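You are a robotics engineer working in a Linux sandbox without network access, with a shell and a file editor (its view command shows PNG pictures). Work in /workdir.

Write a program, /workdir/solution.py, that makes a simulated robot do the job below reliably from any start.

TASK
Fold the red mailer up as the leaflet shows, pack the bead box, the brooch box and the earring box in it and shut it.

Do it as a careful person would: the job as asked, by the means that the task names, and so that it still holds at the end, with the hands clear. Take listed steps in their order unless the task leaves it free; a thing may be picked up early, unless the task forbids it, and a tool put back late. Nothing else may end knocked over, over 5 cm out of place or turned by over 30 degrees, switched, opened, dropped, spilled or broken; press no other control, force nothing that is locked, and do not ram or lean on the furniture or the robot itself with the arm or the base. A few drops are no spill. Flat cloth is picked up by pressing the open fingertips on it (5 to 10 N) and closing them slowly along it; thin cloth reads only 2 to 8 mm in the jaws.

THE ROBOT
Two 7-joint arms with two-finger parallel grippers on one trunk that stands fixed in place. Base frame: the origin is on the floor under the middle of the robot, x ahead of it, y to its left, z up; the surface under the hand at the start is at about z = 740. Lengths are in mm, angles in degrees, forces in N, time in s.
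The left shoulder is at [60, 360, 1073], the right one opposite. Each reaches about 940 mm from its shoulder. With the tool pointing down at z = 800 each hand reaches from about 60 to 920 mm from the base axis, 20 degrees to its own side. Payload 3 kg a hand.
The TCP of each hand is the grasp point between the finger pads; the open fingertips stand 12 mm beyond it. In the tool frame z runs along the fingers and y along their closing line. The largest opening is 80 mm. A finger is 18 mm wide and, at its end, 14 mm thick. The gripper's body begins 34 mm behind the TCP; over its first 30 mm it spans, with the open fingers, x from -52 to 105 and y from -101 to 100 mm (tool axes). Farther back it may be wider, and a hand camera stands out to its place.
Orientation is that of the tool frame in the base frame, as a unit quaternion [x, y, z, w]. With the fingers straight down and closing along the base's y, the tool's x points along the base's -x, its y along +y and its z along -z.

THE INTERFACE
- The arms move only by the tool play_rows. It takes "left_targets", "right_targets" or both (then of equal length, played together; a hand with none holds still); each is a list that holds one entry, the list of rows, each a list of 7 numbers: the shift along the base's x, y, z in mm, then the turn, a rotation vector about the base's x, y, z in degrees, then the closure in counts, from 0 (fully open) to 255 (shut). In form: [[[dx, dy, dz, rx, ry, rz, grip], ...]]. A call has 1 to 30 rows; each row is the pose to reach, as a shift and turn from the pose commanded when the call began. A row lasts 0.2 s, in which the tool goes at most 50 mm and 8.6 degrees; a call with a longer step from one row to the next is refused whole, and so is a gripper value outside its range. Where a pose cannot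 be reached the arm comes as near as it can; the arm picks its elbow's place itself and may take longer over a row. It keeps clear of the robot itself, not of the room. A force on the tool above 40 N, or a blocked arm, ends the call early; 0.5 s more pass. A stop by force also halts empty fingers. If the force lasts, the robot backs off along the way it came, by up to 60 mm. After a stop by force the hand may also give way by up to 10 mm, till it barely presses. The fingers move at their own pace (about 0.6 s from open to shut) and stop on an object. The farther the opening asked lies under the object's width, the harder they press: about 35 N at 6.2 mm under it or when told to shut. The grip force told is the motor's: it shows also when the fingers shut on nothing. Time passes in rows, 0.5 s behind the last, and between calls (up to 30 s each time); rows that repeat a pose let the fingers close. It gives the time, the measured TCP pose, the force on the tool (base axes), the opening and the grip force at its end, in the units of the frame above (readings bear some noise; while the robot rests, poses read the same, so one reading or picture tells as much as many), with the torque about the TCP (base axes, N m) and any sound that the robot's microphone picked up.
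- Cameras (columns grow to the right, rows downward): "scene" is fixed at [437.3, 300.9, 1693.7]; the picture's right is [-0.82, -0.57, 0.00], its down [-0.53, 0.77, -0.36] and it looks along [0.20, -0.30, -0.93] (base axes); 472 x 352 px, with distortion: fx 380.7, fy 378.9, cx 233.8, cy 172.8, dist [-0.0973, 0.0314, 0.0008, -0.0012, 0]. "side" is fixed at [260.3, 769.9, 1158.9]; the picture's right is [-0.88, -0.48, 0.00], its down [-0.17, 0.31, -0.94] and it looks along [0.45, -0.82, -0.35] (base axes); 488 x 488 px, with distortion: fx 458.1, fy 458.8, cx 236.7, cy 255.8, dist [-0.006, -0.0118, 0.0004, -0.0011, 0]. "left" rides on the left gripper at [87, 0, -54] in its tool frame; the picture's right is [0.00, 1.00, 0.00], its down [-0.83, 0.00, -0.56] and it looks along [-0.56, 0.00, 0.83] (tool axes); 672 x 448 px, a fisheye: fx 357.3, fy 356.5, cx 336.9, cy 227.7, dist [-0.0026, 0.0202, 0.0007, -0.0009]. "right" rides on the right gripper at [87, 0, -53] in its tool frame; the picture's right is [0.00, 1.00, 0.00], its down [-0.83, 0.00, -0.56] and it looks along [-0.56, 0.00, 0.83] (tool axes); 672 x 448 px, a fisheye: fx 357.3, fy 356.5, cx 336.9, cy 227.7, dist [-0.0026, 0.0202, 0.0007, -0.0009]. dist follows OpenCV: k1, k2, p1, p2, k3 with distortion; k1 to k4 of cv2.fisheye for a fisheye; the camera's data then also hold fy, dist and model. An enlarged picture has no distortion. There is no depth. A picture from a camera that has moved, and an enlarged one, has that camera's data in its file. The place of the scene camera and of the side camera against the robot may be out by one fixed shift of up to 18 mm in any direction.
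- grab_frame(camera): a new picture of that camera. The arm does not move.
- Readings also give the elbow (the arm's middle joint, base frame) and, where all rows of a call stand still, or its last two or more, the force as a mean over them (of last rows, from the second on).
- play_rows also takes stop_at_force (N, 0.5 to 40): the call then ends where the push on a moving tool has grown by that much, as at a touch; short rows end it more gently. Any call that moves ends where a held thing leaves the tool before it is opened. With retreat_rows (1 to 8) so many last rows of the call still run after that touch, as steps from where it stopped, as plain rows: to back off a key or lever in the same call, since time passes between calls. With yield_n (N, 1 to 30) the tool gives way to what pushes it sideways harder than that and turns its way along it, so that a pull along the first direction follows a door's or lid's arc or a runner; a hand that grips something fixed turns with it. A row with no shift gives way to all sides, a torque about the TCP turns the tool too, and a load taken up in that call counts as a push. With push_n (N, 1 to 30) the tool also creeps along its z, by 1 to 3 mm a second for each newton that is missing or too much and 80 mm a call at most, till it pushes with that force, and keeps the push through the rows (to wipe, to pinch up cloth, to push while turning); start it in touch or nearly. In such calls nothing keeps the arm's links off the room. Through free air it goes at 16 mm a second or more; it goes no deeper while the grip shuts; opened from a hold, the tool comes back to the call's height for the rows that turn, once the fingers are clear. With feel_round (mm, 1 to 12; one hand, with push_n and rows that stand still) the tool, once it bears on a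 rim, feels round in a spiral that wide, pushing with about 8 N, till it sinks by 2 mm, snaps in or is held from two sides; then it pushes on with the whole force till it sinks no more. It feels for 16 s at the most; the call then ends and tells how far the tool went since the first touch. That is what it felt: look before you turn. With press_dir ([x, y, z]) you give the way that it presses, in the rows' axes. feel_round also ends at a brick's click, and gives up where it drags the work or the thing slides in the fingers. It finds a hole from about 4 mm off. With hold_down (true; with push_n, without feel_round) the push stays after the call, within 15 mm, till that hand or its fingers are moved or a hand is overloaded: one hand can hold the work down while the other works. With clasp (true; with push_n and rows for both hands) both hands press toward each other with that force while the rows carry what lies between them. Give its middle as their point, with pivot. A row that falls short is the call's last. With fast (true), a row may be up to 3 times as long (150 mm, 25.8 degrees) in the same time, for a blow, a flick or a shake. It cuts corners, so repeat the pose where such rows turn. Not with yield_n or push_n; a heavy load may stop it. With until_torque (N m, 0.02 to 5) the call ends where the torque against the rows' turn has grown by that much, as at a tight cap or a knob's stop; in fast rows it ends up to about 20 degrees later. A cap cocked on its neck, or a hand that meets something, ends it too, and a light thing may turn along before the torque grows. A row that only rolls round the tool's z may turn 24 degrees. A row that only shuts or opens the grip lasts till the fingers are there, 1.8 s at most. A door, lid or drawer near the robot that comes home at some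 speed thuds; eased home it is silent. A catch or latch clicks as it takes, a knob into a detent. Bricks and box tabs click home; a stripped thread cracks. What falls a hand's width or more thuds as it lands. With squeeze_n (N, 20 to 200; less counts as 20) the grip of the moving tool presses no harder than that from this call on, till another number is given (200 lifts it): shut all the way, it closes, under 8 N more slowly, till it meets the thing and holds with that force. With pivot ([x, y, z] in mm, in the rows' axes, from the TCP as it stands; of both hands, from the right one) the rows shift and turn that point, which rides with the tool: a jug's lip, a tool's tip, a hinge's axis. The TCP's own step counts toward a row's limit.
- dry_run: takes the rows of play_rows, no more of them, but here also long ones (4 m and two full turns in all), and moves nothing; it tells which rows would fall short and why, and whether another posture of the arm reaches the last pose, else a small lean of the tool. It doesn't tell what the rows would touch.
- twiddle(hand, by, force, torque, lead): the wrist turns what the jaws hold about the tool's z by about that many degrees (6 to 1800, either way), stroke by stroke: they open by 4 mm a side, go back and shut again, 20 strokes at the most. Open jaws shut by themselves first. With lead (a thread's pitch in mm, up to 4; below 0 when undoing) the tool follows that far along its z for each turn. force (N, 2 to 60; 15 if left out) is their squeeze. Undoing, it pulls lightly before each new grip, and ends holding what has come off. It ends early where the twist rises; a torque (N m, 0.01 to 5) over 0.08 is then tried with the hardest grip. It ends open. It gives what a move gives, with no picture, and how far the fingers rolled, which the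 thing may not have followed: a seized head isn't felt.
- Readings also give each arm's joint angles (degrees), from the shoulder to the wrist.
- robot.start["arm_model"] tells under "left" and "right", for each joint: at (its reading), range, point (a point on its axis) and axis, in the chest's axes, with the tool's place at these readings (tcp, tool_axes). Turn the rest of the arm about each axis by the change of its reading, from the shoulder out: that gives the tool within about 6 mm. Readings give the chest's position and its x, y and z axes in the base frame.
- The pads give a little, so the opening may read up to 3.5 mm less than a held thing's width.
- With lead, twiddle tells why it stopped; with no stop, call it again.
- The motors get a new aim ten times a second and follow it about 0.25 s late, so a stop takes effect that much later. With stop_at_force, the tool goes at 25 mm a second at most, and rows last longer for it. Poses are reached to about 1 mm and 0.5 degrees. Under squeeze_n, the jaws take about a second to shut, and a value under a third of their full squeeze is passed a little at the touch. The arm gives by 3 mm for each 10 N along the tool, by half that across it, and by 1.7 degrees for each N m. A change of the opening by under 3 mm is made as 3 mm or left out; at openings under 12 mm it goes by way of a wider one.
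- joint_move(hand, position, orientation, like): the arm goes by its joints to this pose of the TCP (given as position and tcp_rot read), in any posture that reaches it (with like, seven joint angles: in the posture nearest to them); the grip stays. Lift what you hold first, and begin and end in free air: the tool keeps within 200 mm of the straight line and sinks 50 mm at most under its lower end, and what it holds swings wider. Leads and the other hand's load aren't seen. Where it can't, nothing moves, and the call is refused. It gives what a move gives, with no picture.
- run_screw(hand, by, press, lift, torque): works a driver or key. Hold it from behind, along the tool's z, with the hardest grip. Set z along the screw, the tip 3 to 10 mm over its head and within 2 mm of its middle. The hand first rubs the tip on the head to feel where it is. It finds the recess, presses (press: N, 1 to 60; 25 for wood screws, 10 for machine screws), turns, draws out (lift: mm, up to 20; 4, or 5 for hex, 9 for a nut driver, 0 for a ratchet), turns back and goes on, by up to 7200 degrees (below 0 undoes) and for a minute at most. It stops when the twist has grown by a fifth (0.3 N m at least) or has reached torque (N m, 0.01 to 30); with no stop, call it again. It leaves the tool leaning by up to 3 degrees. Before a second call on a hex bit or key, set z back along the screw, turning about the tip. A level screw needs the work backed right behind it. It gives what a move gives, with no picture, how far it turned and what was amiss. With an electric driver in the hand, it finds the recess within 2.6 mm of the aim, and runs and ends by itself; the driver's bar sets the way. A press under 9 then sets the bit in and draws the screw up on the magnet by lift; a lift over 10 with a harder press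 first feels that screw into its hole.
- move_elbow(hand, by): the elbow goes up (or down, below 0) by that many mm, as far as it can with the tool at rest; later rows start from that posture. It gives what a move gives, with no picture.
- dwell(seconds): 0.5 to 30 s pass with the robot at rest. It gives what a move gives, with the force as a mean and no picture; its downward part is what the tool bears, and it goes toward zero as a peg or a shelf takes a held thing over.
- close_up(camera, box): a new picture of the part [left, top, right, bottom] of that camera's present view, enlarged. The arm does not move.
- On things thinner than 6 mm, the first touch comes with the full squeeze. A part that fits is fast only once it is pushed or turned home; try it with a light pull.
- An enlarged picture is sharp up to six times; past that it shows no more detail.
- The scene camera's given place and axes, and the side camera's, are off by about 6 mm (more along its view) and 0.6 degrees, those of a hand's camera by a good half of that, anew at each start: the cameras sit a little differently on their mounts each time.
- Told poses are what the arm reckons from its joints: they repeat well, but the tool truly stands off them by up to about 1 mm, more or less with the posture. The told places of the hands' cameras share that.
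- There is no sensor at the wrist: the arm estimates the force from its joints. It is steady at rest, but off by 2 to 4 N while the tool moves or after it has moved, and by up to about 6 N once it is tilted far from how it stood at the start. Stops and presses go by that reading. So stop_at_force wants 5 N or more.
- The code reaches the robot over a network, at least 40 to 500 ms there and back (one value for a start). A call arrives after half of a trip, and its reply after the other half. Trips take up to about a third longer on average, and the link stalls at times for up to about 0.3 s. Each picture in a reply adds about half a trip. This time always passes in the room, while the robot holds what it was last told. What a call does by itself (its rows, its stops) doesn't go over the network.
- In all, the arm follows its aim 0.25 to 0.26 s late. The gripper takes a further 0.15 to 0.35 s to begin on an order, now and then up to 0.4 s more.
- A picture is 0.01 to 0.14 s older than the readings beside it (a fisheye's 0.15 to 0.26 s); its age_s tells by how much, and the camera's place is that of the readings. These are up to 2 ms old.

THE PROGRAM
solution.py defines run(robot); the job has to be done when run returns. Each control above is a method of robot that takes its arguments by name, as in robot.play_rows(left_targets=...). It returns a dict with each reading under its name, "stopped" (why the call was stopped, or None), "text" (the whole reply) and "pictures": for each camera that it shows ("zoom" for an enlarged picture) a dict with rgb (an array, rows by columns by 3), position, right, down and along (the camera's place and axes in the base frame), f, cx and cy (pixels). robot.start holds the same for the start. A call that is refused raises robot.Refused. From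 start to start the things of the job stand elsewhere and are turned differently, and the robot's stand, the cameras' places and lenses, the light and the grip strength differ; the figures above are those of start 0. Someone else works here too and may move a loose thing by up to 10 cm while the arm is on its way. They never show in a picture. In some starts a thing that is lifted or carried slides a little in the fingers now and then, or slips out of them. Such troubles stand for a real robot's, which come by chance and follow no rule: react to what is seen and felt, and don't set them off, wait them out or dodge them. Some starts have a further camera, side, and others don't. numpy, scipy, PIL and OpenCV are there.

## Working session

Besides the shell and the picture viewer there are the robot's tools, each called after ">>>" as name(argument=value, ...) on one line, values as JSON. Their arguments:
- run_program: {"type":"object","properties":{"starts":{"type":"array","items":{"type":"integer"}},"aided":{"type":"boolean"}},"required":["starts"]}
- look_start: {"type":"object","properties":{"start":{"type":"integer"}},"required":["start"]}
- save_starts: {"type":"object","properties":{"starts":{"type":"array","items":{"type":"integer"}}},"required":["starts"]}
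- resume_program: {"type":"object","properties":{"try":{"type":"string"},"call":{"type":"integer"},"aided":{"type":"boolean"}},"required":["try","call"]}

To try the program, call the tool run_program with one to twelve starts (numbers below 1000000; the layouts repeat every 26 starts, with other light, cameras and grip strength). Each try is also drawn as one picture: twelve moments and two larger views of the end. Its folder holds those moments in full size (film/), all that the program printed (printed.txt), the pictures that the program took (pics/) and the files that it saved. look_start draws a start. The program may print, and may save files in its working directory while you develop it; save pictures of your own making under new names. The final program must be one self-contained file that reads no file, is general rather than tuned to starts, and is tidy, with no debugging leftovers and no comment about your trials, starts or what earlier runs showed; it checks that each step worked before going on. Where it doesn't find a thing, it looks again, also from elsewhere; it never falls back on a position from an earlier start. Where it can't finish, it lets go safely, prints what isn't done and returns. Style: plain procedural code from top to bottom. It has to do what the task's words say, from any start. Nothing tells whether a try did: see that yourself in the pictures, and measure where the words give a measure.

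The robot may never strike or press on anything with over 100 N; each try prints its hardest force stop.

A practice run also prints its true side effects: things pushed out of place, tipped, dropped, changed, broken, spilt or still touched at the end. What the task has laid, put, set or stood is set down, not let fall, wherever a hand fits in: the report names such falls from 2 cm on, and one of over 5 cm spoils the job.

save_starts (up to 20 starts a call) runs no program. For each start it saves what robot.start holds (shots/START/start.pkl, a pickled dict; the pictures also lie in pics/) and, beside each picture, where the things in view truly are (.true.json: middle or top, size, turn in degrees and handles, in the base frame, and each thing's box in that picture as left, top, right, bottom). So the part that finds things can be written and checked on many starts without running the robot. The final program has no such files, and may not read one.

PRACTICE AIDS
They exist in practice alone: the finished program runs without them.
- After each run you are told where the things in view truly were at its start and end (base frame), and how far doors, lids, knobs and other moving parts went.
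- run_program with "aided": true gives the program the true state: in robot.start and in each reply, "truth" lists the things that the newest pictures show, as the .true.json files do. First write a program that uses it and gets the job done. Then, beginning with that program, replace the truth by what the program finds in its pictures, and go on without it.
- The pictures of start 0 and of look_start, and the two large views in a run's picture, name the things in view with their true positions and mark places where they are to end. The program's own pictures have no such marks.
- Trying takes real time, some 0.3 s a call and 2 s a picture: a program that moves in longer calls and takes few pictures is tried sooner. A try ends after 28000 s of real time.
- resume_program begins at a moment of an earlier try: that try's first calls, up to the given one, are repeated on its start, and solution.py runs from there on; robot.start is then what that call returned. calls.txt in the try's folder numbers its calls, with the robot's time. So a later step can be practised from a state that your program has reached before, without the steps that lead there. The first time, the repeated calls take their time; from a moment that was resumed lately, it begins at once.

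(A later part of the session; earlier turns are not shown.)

View /workdir/v/scenes0.png

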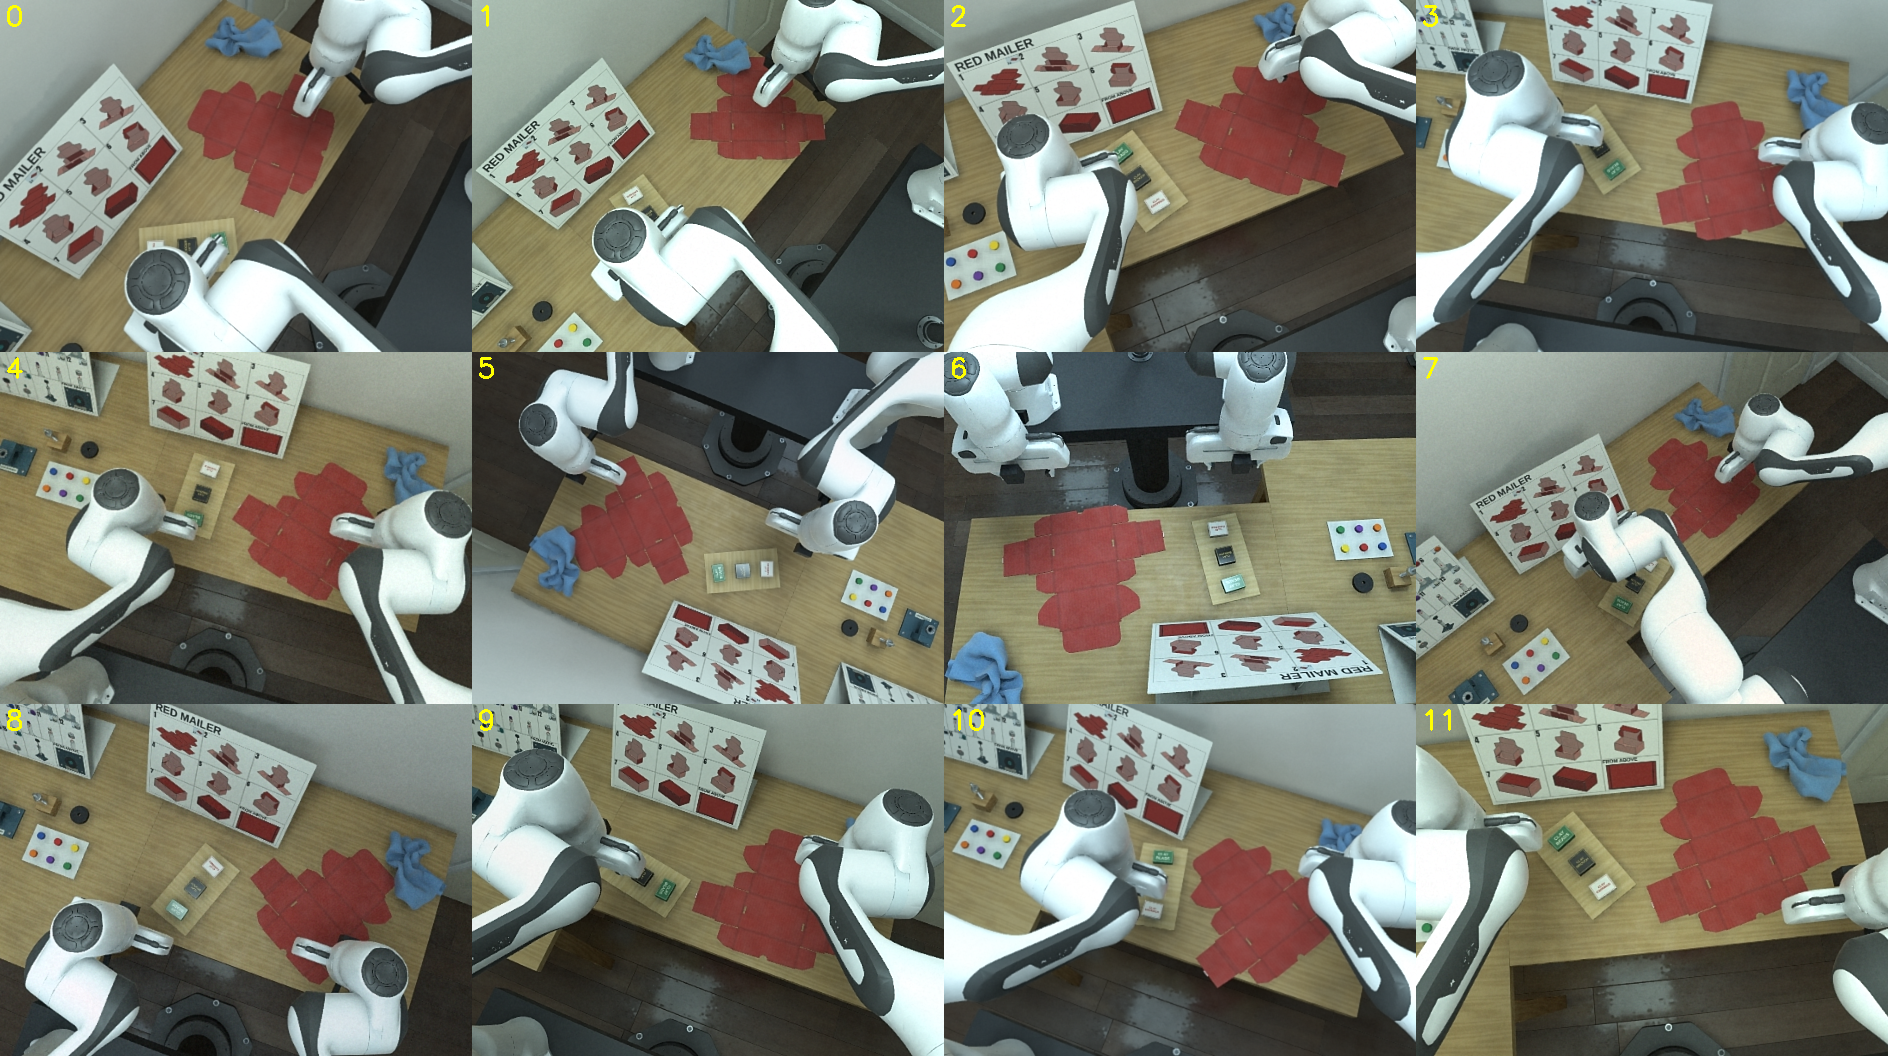

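View /workdir/v/scenes1.png

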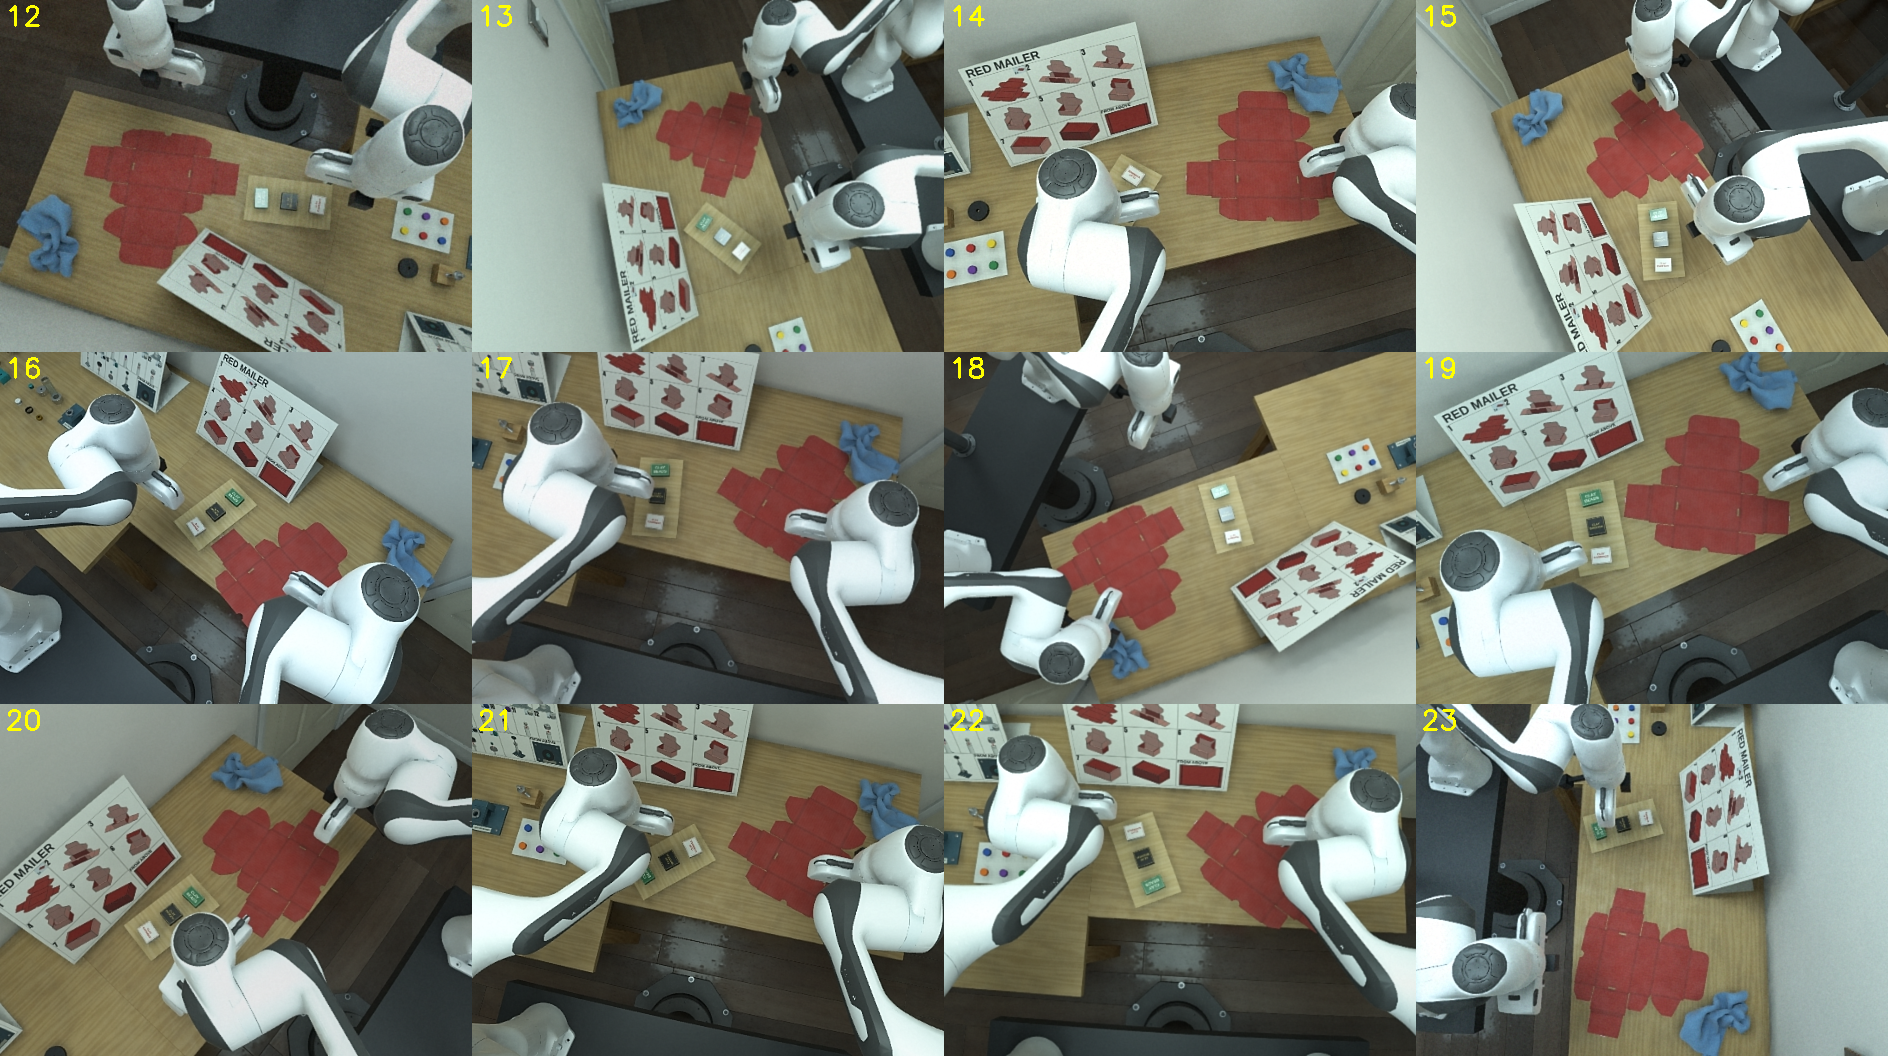

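View /workdir/v/r0.png

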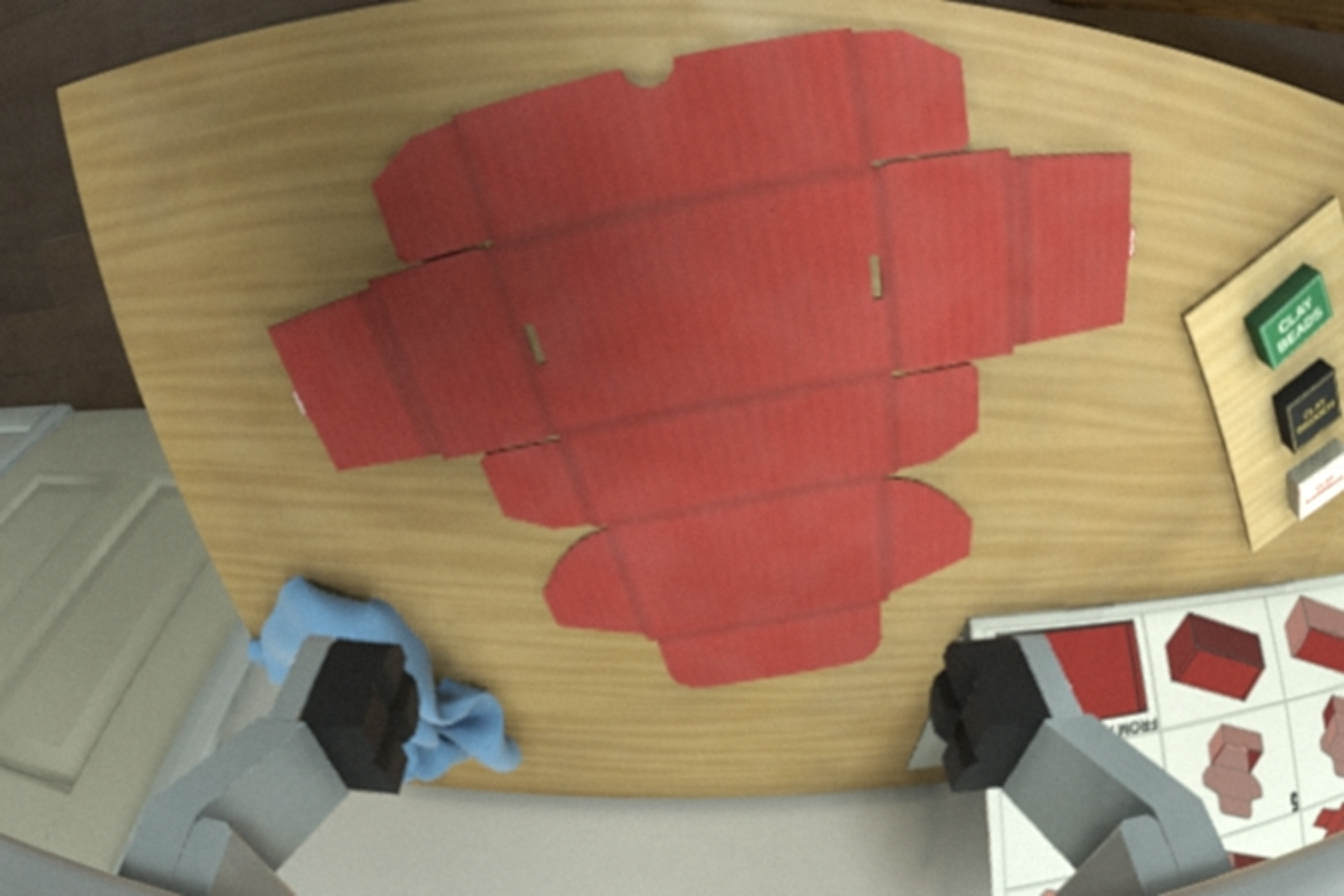

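```bash
cd /workdir; cat > solution.py <<'E'
import numpy as np, cv2, json
def run(robot):
    print(json.dumps(robot.start.get('truth'),indent=0)[:100])
    for t in robot.start.get('truth'): print(t)
    r=robot.close_up(camera='scene',box=[10,0,240,170])
    print(r['text'])
    r=robot.close_up(camera='scene',box=[10,20,130,110])
    r=robot.close_up(camera='scene',box=[110,0,230,90])
    r=robot.close_up(camera='scene',box=[30,70,150,160])
    r=robot.close_up(camera='scene',box=[110,50,230,140])
    r=robot.grab_frame(camera='side')
    r=robot.grab_frame(camera='right')
    print(r['text'])
    print({k:v for k,v in r.items() if k not in('pictures','text')})
E
```

```text
(no output)
```

>>> run_program(starts=[2], aided=true)

```text
start 2: the program ran to its end; ended at 1 s after 7 calls; force stops 0; side effects: none; picture: runs/003_start2/film.png
truly, at the start (base frame, mm): red mailer middle [618.0, -208.0, 741.0], turned -133.0 degrees; bead box middle [713.0, 137.0, 754.0], turned -70.0 degrees; red mailer inside top [621.0, -211.0, 743.0], turned -133.0 degrees; brooch box middle [638.0, 116.0, 754.0], turned -75.0 degrees; earring box middle [563.0, 96.0, 754.0], turned -79.0 degrees; narrow plywood board middle [638.0, 116.0, 743.0], turned -75.0 degrees; red mailer back wall middle [679.0, -265.0, 741.0], turned to -0.0 degrees (shut 90.0, open 0.0); red mailer right back ear middle [604.0, -342.0, 741.0], turned to 0.0 degrees (shut 90.0, open 0.0); red mailer right outer wall middle [536.0, -296.0, 741.0], turned to -0.0 degrees (shut 90.0, open 0.0); red mailer lid middle [738.0, -320.0, 741.0], turned to -0.0 degrees (shut 90.0, open 0.0); red mailer front wall middle [558.0, -151.0, 741.0], turned to 0.0 degrees (shut 90.0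, open 0.0); red mailer left back ear middle [751.0, -185.0, 741.0], turned to 0.0 degrees (shut 90.0, open 0.0); red mailer right lid wing middle [670.0, -393.0, 741.0], turned to 0.0 degrees (shut 90.0, open 0.0); red mailer right wall top middle [512.0, -321.0, 741.0], turned to -0.0 degrees (shut 90.0, open 0.0); red mailer left outer wall middle [700.0, -120.0, 741.0], turned to -0.0 degrees (shut 90.0, open 0.0); red mailer right front ear middle [485.0, -231.0, 741.0], turned to -0.0 degrees (shut 90.0, open 0.0)
truly, at the end (base frame, mm): red mailer middle [618.0, -208.0, 741.0], turned -133.0 degrees; bead box middle [713.0, 137.0, 754.0], turned -70.0 degrees; red mailer inside top [621.0, -211.0, 743.0], turned -133.0 degrees; brooch box middle [638.0, 116.0, 754.0], turned -75.0 degrees; earring box middle [563.0, 96.0, 754.0], turned -79.0 degrees; narrow plywood board middle [638.0, 116.0, 743.0], turned -75.0 degrees; red mailer back wall middle [679.0, -265.0, 741.0], turned to -0.0 degrees (shut 90.0, open 0.0); red mailer right back ear middle [604.0, -342.0, 741.0], turned to 0.0 degrees (shut 90.0, open 0.0); red mailer right outer wall middle [536.0, -296.0, 741.0], turned to -0.0 degrees (shut 90.0, open 0.0); red mailer lid middle [738.0, -320.0, 741.0], turned to -0.0 degrees (shut 90.0, open 0.0); red mailer front wall middle [558.0, -151.0, 741.0], turned to 0.0 degrees (shut 90.0, open 0.0); red mailer left back ear middle [751.0, -185.0, 741.0], turned to 0.0 degrees (shut 90.0, open 0.0); red mailer right lid wing middle [670.0, -393.0, 741.0], turned to 0.0 degrees (shut 90.0, open 0.0); red mailer right wall top middle [512.0, -321.0, 741.0], turned to -0.0 degrees (shut 90.0, open 0.0); red mailer left outer wall middle [700.0, -120.0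, 741.0], turned to -0.0 degrees (shut 90.0, open 0.0); red mailer right front ear middle [485.0, -231.0, 741.0], turned to -0.0 degrees (shut 90.0, open 0.0)
truly, parts that move: red mailer back wall turns from 90 (shut) to 0 (open) degrees: -0 at the start, -0 to -0 on the way, -0 at the end; red mailer right back ear turns from 90 (shut) to 0 (open) degrees: 0 at the start, 0 to 0 on the way, 0 at the end; red mailer right outer wall turns from 90 (shut) to 0 (open) degrees: -0 at the start, -0 to -0 on the way, -0 at the end; red mailer lid turns from 90 (shut) to 0 (open) degrees: -0 at the start, -0 to -0 on the way, -0 at the end; red mailer front wall turns from 90 (shut) to 0 (open) degrees: 0 at the start, 0 to 0 on the way, 0 at the end; red mailer left back ear turns from 90 (shut) to 0 (open) degrees: 0 at the start, 0 to 0 on the way, 0 at the end; red mailer right lid wing turns from 90 (shut) to 0 (open) degrees: 0 at the start, 0 to 0 on the way, 0 at the end; red mailer right wall top turns from 90 (shut) to 0 (open) degrees: -0 at the start, -0 to -0 on the way, -0 at the end
132.0, 76.0], 'yaw': -133.0}, {'name': 'brooch box', 'centre': [638.0, 116.0, 754.0], 'size': [46.0, 46.0, 16.0], 'yaw': -75.0, 'tilt': 0, 'foot_top_z': [746.0, 762.0]}, {'name': 'earring box', 'centre': [563.0, 96.0, 754.0], 'size': [50.0, 40.0, 16.0], 'yaw': -79.0, 'tilt': 0, 'foot_top_z': [746.0, 762.0]}, {'name': 'narrow plywood board', 'centre': [638.0, 116.0, 743.0], 'size': [130.0, 240.0, 6.0], 'yaw': -75.0, 'tilt': 0, 'foot_top_z': [740.0, 746.0]}, {'name': 'red mailer back wall', 'centre': [679.0, -265.0, 741.0], 'moves': 'turns', 'axis': [-0.68, -0.73, 0.0], 'pivot': [656.0, -243.0, 741.0], 'now': -0.0, 'shut_open': [90.0, 0.0]}, {'name': 'red mailer right back ear',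 'centre': [604.0, -342.0, 741.0], 'handles': [[590.0, -352.0, 741.0]], 'moves': 'turns', 'axis': [-0.73, 0.68, 0.0], 'pivot': [621.0, -327.0, 741.0], 'now': 0.0, 'shut_open': [90.0, 0.0]}, {'name': 'red mailer right outer wall', 'centre': [536.0, -296.0, 741.0], 'moves': 'turns', 'axis': [-0.73, 0.68, 0.0], 'pivot': [558.0, -272.0, 741.0], 'now': -0.0, 'shut_open': [90.0, 0.0]}, {'name': 'red mailer lid', 'centre': [738.0, -320.0, 741.0], 'moves': 'turns', 'axis': [-0.68, -0.73, 0.0], 'pivot': [702.0, -286.0, 741.0], 'now': -0.0, 'shut_open': [90.0, 0.0]}, {'name': 'red mailer front wall', 'centre': [558.0, -151.0, 741.0], 'moves': 'turns', 'axis': [0.68, 0.73, 0.0], 'pivot': [581.0, -173.0, 741.0], 'now': 0.0, 'shut_open': [90.0, 0.0]}, {'name': 'red mailer left back ear', 'centre': [751.0, -185.0, 741.0], 'handles': [[760.0, -170.0, 741.0]], 'moves': 'turns', 'axis': [0.73, -0.68, 0.0], 'pivot': [737.0, -203.0, 741.0], 'now': 0.0, 'shut_open': [90.0, 0.0]}, {'name': 'red mailer right lid wing', 'centre': [670.0, -393.0, 741.0], 'handles': [[661.0, -417.0, 741.0]], 'moves': 'turns', 'axis': [-0.73, 0.68, 0.0], 'pivot': [684.0, -375.0, 741.0], 'now': 0.0, 'shut_open': [90.0, 0.0]}, {'name': 'red mailer right wall top', 'centre': [512.0, -321.0, 741.0], 'moves': 'turns', 'axis': [-0.73, 0.68, 0.0], 'pivot': [515.0, -318.0, 741.0], 'now': -0.0, 'shut_open': [90.0, 0.0]}, {'name': 'red mailer left outer wall', 'centre': [700.0, -120.0, 741.0], 'moves': 'turns', 'axis': [0.73, -0.68, 0.0], 'pivot': [679.0, -144.0, 741.0], 'now': -0.0, 'shut_open': [90.0, 0.0]}, {'name': 'red mailer right front ear', 'centre': [485.0, -231.0, 741.0], 'handles': [[476.0, -246.0, 741.0]], 'moves': 'turns', 'axis': [-0.73, 0.68, 0.0], 'pivot': [499.0, -213.0, 741.0], 'now': -0.0, 'shut_open': [90.0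, 0.0]}]}
```

```bash
cd /workdir; ls -R runs/003_start2; cat runs/003_start2/calls.txt; grep -v "^{'name" runs/003_start2/printed.txt | head -60 | cut -c1-400; cat runs/003_start2/pics/001*.json
```

```text
runs/003_start2:
calls.txt
film
film.png
pics
printed.txt
solution.py

runs/003_start2/film:
00_0s.png
01_0s.png
02_0s.png
03_0s.png
04_0s.png
05_0s.png
06_1s.png
07_1s.png
08_1s.png
09_1s.png
10_1s.png
11_1s.png

runs/003_start2/pics:
000_left.json
000_left.png
000_right.json
000_right.png
000_scene.json
000_scene.png
000_side.json
000_side.png
001_zoom.json
001_zoom.png
002_zoom.json
002_zoom.png
003_zoom.json
003_zoom.png
004_zoom.json
004_zoom.png
005_zoom.json
005_zoom.png
006_side.json
006_side.png
007_right.json
007_right.png
1 0.1 s close_up
2 0.3 s close_up
3 0.4 s close_up
4 0.6 s close_up
5 0.8 s close_up
6 0.9 s grab_frame
7 1.1 s grab_frame
[
{
"name": "red mailer",
"centre": [
618.0,
-208.0,
741.0
],
"size": [
176.0,
103.0,
3.0
],
"yaw": 
1.97 times; it has an f, cx and cy of its own
taken
{'stopped': None, 'taken': '', 'truth': [{'name': 'red mailer', 'centre': [618.0, -208.0, 741.0], 'size': [176.0, 103.0, 3.0], 'yaw': -133.0, 'tilt': 0, 'foot_top_z': [740.0, 743.0]}, {'name': 'bead box', 'centre': [713.0, 137.0, 754.0], 'size': [55.0, 36.0, 16.0], 'yaw': -70.0, 'tilt': 0, 'foot_top_z': [746.0, 762.0]}, {'name': 'red mailer inside', 'top': [621.0, -211.0, 743.0], 'size': [132.0, 7
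{"position": [305.7, 153.4, 1792.0], "right": [-0.3681, -0.9298, 0.0], "down": [-0.8857, 0.3507, -0.3041], "along": [0.2828, -0.1119, -0.9526], "f": 857.2, "cx": 458.8, "cy": 356.4, "age_s": 0.051}
```

View /workdir/runs/003_start2/film.png

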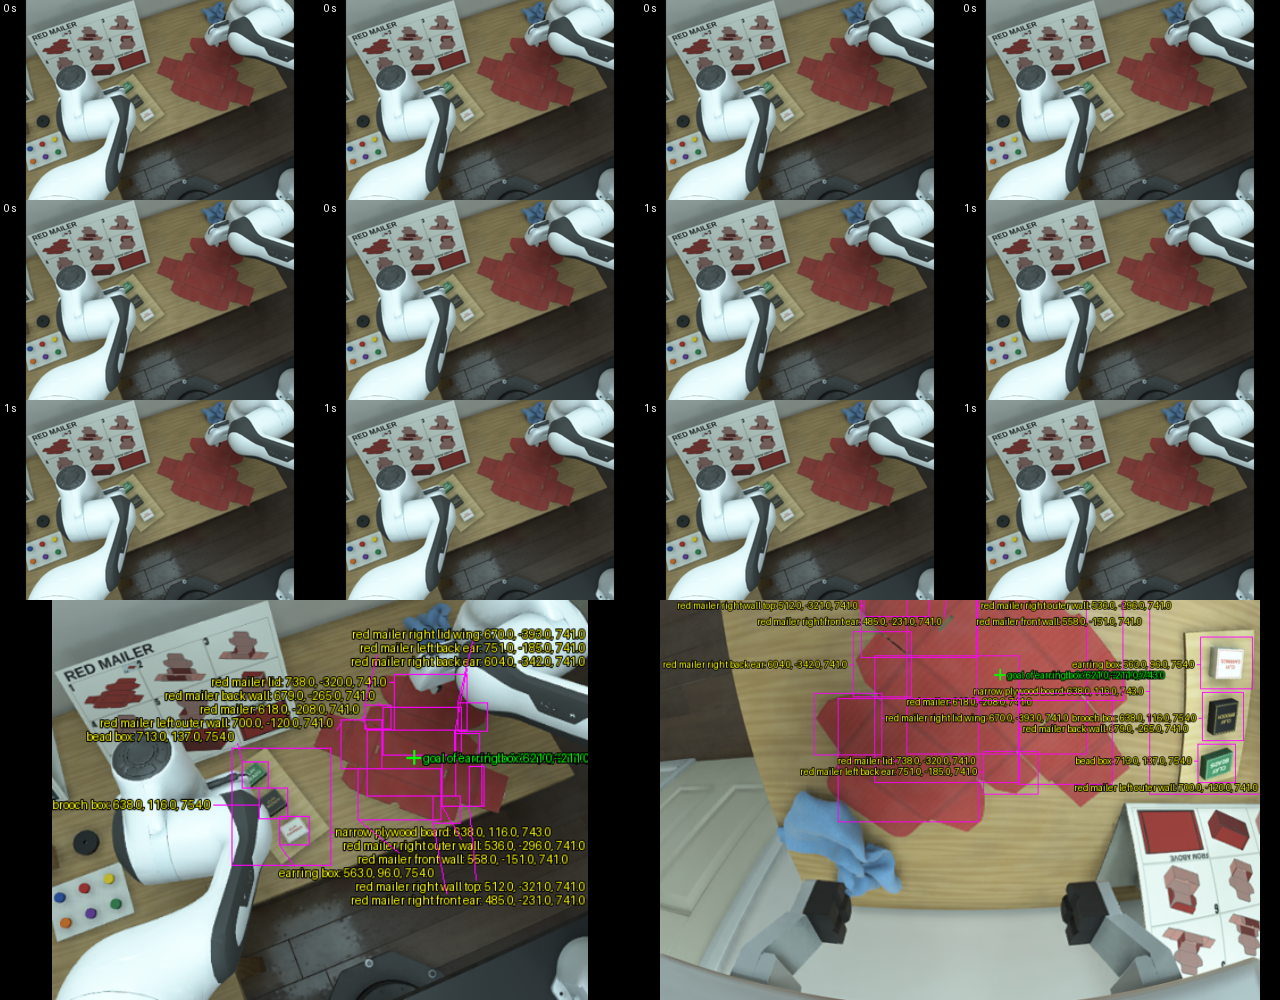

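```bash
cd /workdir; python3 -c "
import cv2,numpy as np
ims=[cv2.imread(f'runs/003_start2/pics/00{i}_zoom.png') for i in range(2,6)]
print([i.shape for i in ims])
cv2.imwrite('v/a.png',cv2.resize(np.vstack([np.hstack(ims[:2]),np.hstack(ims[2:])]),None,fx=1.6,fy=1.6,interpolation=cv2.INTER_CUBIC))
"
```

```text
[(351, 472, 3), (351, 472, 3), (351, 472, 3), (351, 472, 3)]
```

View /workdir/v/a.png

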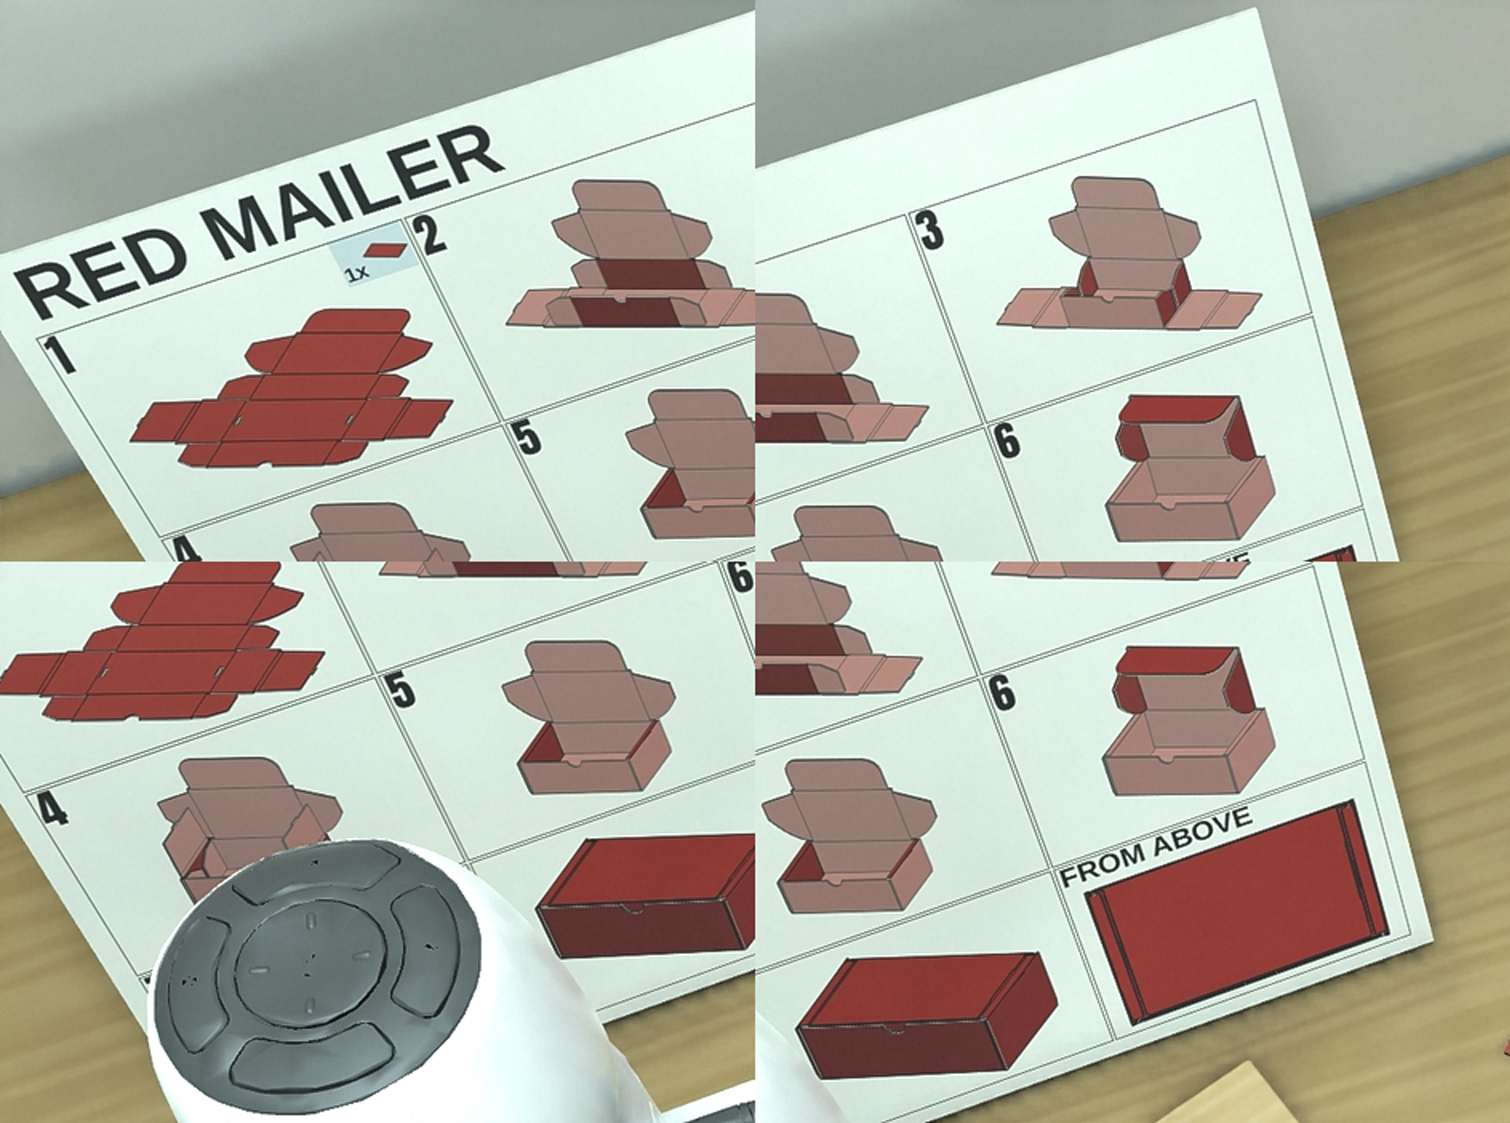

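```bash
cd /workdir; python3 -c "
import json,glob,numpy as np
A={}
for s in range(26):
    T={}
    for f in glob.glob(f'shots/{s}/pics/*.true.json'):
        for t in json.load(open(f))['things']: T[t['name']]=t
    m=T['red mailer']; a=np.radians(m['yaw'])
    # refine from pivots
    R=np.array([[np.cos(a),-np.sin(a),0],[np.sin(a),np.cos(a),0],[0,0,1]])
    for n,t in T.items():
        if n.startswith('red mailer'):
            for k in ('centre','pivot','top'):
                if k in t: A.setdefault((n,k),[]).append(R.T@(np.array(t[k])-[*m['centre'][:2],740]))
            if 'handles' in t: A.setdefault((n,'h'),[]).append(R.T@(np.array(t['handles'][0])-[*m['centre'][:2],740]))
            if 'axis' in t: A.setdefault((n,'axis'),[]).append(R.T@(np.array(t['axis'])))
            if 'shut_open' in t: A.setdefault((n,'so'),[]).append(t['shut_open'])
for k in sorted(A): print(k,len(A[k]),np.round(np.mean(A[k],0),1))
"
```

```text
('red mailer', 'centre') 26 [0.  0.  1.2]
('red mailer back wall', 'axis') 25 [1. 0. 0.]
('red mailer back wall', 'centre') 25 [-0.1 83.2  1.2]
('red mailer back wall', 'pivot') 25 [-0.1 51.5  1.1]
('red mailer back wall', 'so') 25 [90.  0.]
('red mailer front wall', 'axis') 25 [-1. -0.  0.]
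('red mailer front wall', 'centre') 25 [ -0.1 -82.7   1.2]
('red mailer front wall', 'pivot') 25 [  0.  -51.6   1.2]
('red mailer front wall', 'so') 25 [90.  0.]
('red mailer inside', 'top') 26 [-0.1  4.   3. ]
('red mailer left back ear', 'axis') 12 [-0.  1.  0.]
('red mailer left back ear', 'centre') 12 [-107.6   81.6    1.2]
('red mailer left back ear', 'h') 12 [-124.4   77.6    1.2]
('red mailer left back ear', 'pivot') 12 [-85.   83.7   1.2]
('red mailer left back ear', 'so') 12 [90.  0.]
('red mailer left front ear', 'axis') 17 [-0.  1.  0.]
('red mailer left front ear', 'centre') 17 [-107.5  -81.8    1.1]
('red mailer left front ear', 'h') 17 [-124.5  -78.     1.1]
('red mailer left front ear', 'pivot') 17 [-85.  -84.    1.1]
('red mailer left front ear', 'so') 17 [90.  0.]
('red mailer left inner wall', 'axis') 6 [-0.  1.  0.]
('red mailer left inner wall', 'centre') 6 [-1.891e+02 -1.000e-01  1.000e+00]
('red mailer left inner wall', 'h') 6 [-2.125e+02 -1.000e-01  1.000e+00]
('red mailer left inner wall', 'pivot') 6 [-158.5   -0.     1. ]
('red mailer left inner wall', 'so') 6 [90.  0.]
('red mailer left lid wing', 'axis') 2 [0. 1. 0.]
('red mailer left lid wing', 'centre') 2 [-100.   164.1    1. ]
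('red mailer left lid wing', 'h') 2 [-122.8  174.1    1. ]
('red mailer left lid wing', 'pivot') 2 [-76.7 162.5   1. ]
('red mailer left lid wing', 'so') 2 [90.  0.]
('red mailer left outer wall', 'axis') 18 [-0.  1.  0.]
('red mailer left outer wall', 'centre') 18 [-120.1   -0.     1.1]
('red mailer left outer wall', 'pivot') 18 [-88.4   0.    1.1]
('red mailer left outer wall', 'so') 18 [90.  0.]
('red mailer left wall top', 'axis') 9 [-0.  1.  0.]
('red mailer left wall top', 'centre') 9 [-155.1   -0.5    1.1]
('red mailer left wall top', 'pivot') 9 [-151.4   -0.6    1.1]
('red mailer left wall top', 'so') 9 [90.  0.]
('red mailer lid', 'axis') 10 [1. 0. 0.]
('red mailer lid', 'centre') 10 [ -0.2 164.6   1.2]
('red mailer lid', 'pivot') 10 [-1.000e-01  1.146e+02  1.200e+00]
('red mailer lid', 'so') 10 [90.  0.]
('red mailer right back ear', 'axis') 23 [ 0. -1.  0.]
('red mailer right back ear', 'centre') 23 [107.5  81.5   1.2]
('red mailer right back ear', 'h') 23 [124.4  77.8   1.2]
('red mailer right back ear', 'pivot') 23 [84.8 83.8  1.2]
('red mailer right back ear', 'so') 23 [90.  0.]
('red mailer right front ear', 'axis') 25 [ 0. -1.  0.]
('red mailer right front ear', 'centre') 25 [107.6 -81.6   1.2]
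('red mailer right front ear', 'h') 25 [124.6 -77.8   1.2]
('red mailer right front ear', 'pivot') 25 [ 84.9 -83.8   1.2]
('red mailer right front ear', 'so') 25 [90.  0.]
('red mailer right inner wall', 'axis') 20 [ 0. -1.  0.]
('red mailer right inner wall', 'centre') 20 [1.886e+02 1.000e-01 1.200e+00]
('red mailer right inner wall', 'h') 20 [212.3   0.    1.2]
('red mailer right inner wall', 'pivot') 20 [158.    0.    1.2]
('red mailer right inner wall', 'so') 20 [90.  0.]
('red mailer right lid wing', 'axis') 10 [ 0. -1. -0.]
('red mailer right lid wing', 'centre') 10 [ 99.9 164.4   1.2]
('red mailer right lid wing', 'h') 10 [122.9 174.1   1.2]
('red mailer right lid wing', 'pivot') 10 [ 76.9 162.9   1.2]
('red mailer right lid wing', 'so') 10 [90.  0.]
('red mailer right outer wall', 'axis') 26 [ 0. -1.  0.]
('red mailer right outer wall', 'centre') 26 [1.2e+02 1.0e-01 1.2e+00]
('red mailer right outer wall', 'pivot') 26 [88.2  0.1  1.2]
('red mailer right outer wall', 'so') 26 [90.  0.]
('red mailer right wall top', 'axis') 26 [ 0. -1.  0.]
('red mailer right wall top', 'centre') 26 [1.549e+02 1.000e-01 1.200e+00]
('red mailer right wall top', 'pivot') 26 [151.2  -0.    1.2]
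('red mailer right wall top', 'so') 26 [90.  0.]
('red mailer tuck flap', 'axis') 3 [ 1. -0.  0.]
('red mailer tuck flap', 'centre') 3 [  0.6 242.6   1.3]
('red mailer tuck flap', 'h') 3 [  0.6 262.4   1.7]
('red mailer tuck flap', 'pivot') 3 [  0.3 213.9   1.3]
('red mailer tuck flap', 'so') 3 [90.  0.]
```

```bash
cd /workdir; python3 -c "
import pickle,cv2,numpy as np
ims=[]
for s in [0,3,5,9,12,17]:
    S=pickle.load(open(f'shots/{s}/start.pkl','rb'))
    im=S['pictures']['side']['rgb'][:,:,::-1].copy()
    im=cv2.resize(im,(560,560))
    cv2.putText(im,str(s),(5,25),0,0.9,(0,255,255),2)
    ims.append(im)
cv2.imwrite(f'v/a.png',np.vstack([np.hstack(ims[i*3:i*3+3]) for i in range(2)]))
for s in range(26):
    S=pickle.load(open(f'shots/{s}/start.pkl','rb'))
    P=S['pictures']
    print(s,P['scene']['position'],P['side']['position'],P['left']['f'],P['left']['rgb'].shape,S['chest position'],S['arm_model']['left']['point'][0], np.round(P['left']['position']-S['left_position'],0),S['left_tcp_rot'])
"
```

```text
0 [ 437.3  300.9 1693.7] [ 260.3  769.9 1158.9] 357.3 (448, 672, 3) [-0.1, -0.1, 1073.0] [60.0, 360.0, 0.0] [-86.  -1.  54.] [-0.001, 1.0, 0.0, 0.0]
1 [ 416.8  327.  1790. ] [ 265.6 -847.1 1173.2] 357.3 (448, 672, 3) [0.0, 0.1, 1073.0] [60.0, 360.0, 0.0] [-86.  -0.  54.] [0.0, 1.0, 0.0, 0.001]
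2 [ 305.7  153.4 1792. ] [ 222.2 -850.  1246.4] 357.3 (448, 672, 3) [-0.0, 0.1, 1073.1] [60.0, 360.0, 0.0] [-87.  -0.  54.] [-0.001, 1.0, 0.0, 0.0]
3 [ 416.6   34.4 1745.2] [ 384.   789.6 1191.6] 357.3 (448, 672, 3) [-0.1, -0.1, 1072.8] [60.0, 360.0, 0.0] [-86.  -0.  54.] [-0.001, 1.0, 0.0, 0.0]
4 [ 417.9   40.9 1774.4] [ 315.1 -759.7 1123.7] 357.3 (448, 672, 3) [-0.2, 0.1, 1072.9] [60.0, 360.0, 0.0] [-87.  -1.  54.] [0.0, 1.0, 0.0, 0.0]
5 [ 683.4   48.3 1832.8] [ 311.7  804.5 1164.6] 357.3 (448, 672, 3) [-0.1, -0.1, 1073.0] [60.0, 360.0, 0.0] [-87.  -1.  54.] [0.0, 1.0, 0.0, 0.0]
6 [ 894.3   61.8 1696.3] [  65.   718.6 1095.9] 357.3 (448, 672, 3) [0.1, 0.1, 1072.9] [60.0, 360.0, 0.0] [-88.   0.  54.] [0.0, 1.0, 0.0, -0.001]
7 [ 260.2  415.4 2072.5] [ 283.6  883.1 1150.6] 357.3 (448, 672, 3) [0.0, -0.1, 1073.1] [60.0, 360.0, 0.0] [-86.  -0.  54.] [0.0, 1.0, 0.0, 0.001]
8 [ 536.6   42.1 1842. ] [ 168.8 -813.3 1071.4] 357.3 (448, 672, 3) [-0.3, -0.0, 1073.2] [60.0, 360.0, 0.0] [-86.  -0.  54.] [0.0, 1.0, 0.0, 0.0]
9 [ 298.7  -30.6 1716. ] [ 165.8  784.1 1200.7] 357.3 (448, 672, 3) [-0.0, -0.2, 1073.0] [60.0, 360.0, 0.0] [-86.  -1.  54.] [-0.002, 1.0, 0.0, 0.0]
10 [ 267.9   -3.6 1784.3] [ 326.8  953.  1237.3] 357.3 (448, 672, 3) [-0.1, 0.1, 1072.9] [60.0, 360.0, 0.0] [-86.  -1.  54.] [-0.001, 1.0, 0.0, 0.001]
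11 [ 376.7   57.7 1706.2] [ 444.9  770.1 1206.2] 357.3 (448, 672, 3) [-0.1, 0.0, 1073.0] [60.0, 360.0, 0.0] [-87.  -1.  54.] [0.0, 1.0, 0.0, -0.001]
12 [ 814.     4.5 1735.7] [ 440.8  755.9 1074. ] 357.3 (448, 672, 3) [0.0, 0.0, 1072.9] [60.0, 360.0, 0.0] [-86.   1.  54.] [0.0, 1.0, 0.0, 0.0]
13 [ 882.5  176.3 1749.5] [ -301.8 -1385.4  1151.6] 357.3 (448, 672, 3) [-0.0, -0.1, 1072.8] [60.0, 360.0, 0.0] [-87.   1.  54.] [-0.001, 1.0, 0.0, 0.0]
14 [ 348.1   68.4 1796.6] [ 340.2 -869.9 1097.7] 357.3 (448, 672, 3) [0.1, -0.1, 1073.0] [60.0, 360.0, 0.0] [-87.  -1.  54.] [0.0, 1.0, 0.0, 0.0]
15 [ 763.6  153.9 1705.7] [ 322.2  691.4 1250.6] 357.3 (448, 672, 3) [-0.1, -0.2, 1073.0] [60.0, 360.0, 0.0] [-86.  -0.  54.] [0.0, 1.0, 0.0, 0.0]
16 [ 334.9 -138.1 1724.4] [  16.2 1083.  1235.4] 357.3 (448, 672, 3) [0.2, -0.0, 1073.0] [60.0, 360.0, 0.0] [-87.  -0.  54.] [-0.001, 1.0, 0.0, 0.0]
17 [3.4110e+02 4.0000e-01 1.8093e+03] [  53.7  731.1 1081.6] 357.3 (448, 672, 3) [0.0, -0.1, 1073.1] [60.0, 360.0, 0.0] [-87.   0.  54.] [0.0, 1.0, 0.0, 0.0]
18 [ 691.   -27.4 1797.8] [ 955.7 1255.5 1285.3] 357.3 (448, 672, 3) [0.0, 0.0, 1073.1] [60.0, 360.0, 0.0] [-87.  -1.  54.] [0.0, 1.0, 0.0, 0.0]
19 [ 434.6   70.8 1759.6] [  25.2 -683.5 1112. ] 357.3 (448, 672, 3) [0.1, 0.0, 1073.0] [60.0, 360.0, 0.0] [-87.  -1.  54.] [-0.001, 1.0, 0.0, 0.0]
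20 [ 432.6  224.  1725. ] [ 331.3 -764.  1152.3] 357.3 (448, 672, 3) [0.1, 0.1, 1072.9] [60.0, 360.0, 0.0] [-86.   0.  54.] [-0.002, 1.0, 0.0, -0.001]
21 [ 382.9  -30.8 1830.9] [ 302.2  767.3 1278.9] 357.3 (448, 672, 3) [0.1, 0.1, 1073.1] [60.0, 360.0, 0.0] [-86.   1.  54.] [0.0, 1.0, -0.001, -0.001]
22 [ 389.6   14.5 1793.1] [  -51.4 -1576.9  1174.1] 357.3 (448, 672, 3) [-0.1, 0.0, 1073.0] [60.0, 360.0, 0.0] [-87.  -1.  54.] [0.0, 1.0, 0.0, 0.0]
23 [ 676.6 -218.4 1803.6] [ 303.   803.5 1100.5] 357.3 (448, 672, 3) [-0.0, 0.1, 1072.9] [60.0, 360.0, 0.0] [-87.  -0.  54.] [-0.001, 1.0, 0.0, 0.0]
24 [ 392.6 -150.4 1763.3] [ 126.8  605.6 1108.7] 357.3 (448, 672, 3) [-0.0, 0.0, 1073.2] [60.0, 360.0, 0.0] [-86.   0.  54.] [0.0, 1.0, 0.0, 0.0]
25 [ 537.7 -134.3 1850.4] [-169.1  850.3 1397.9] 357.3 (448, 672, 3) [0.1, 0.1, 1073.2] [60.0, 360.0, 0.0] [-87.   1.  54.] [-0.001, 1.0, 0.0, -0.001]
```

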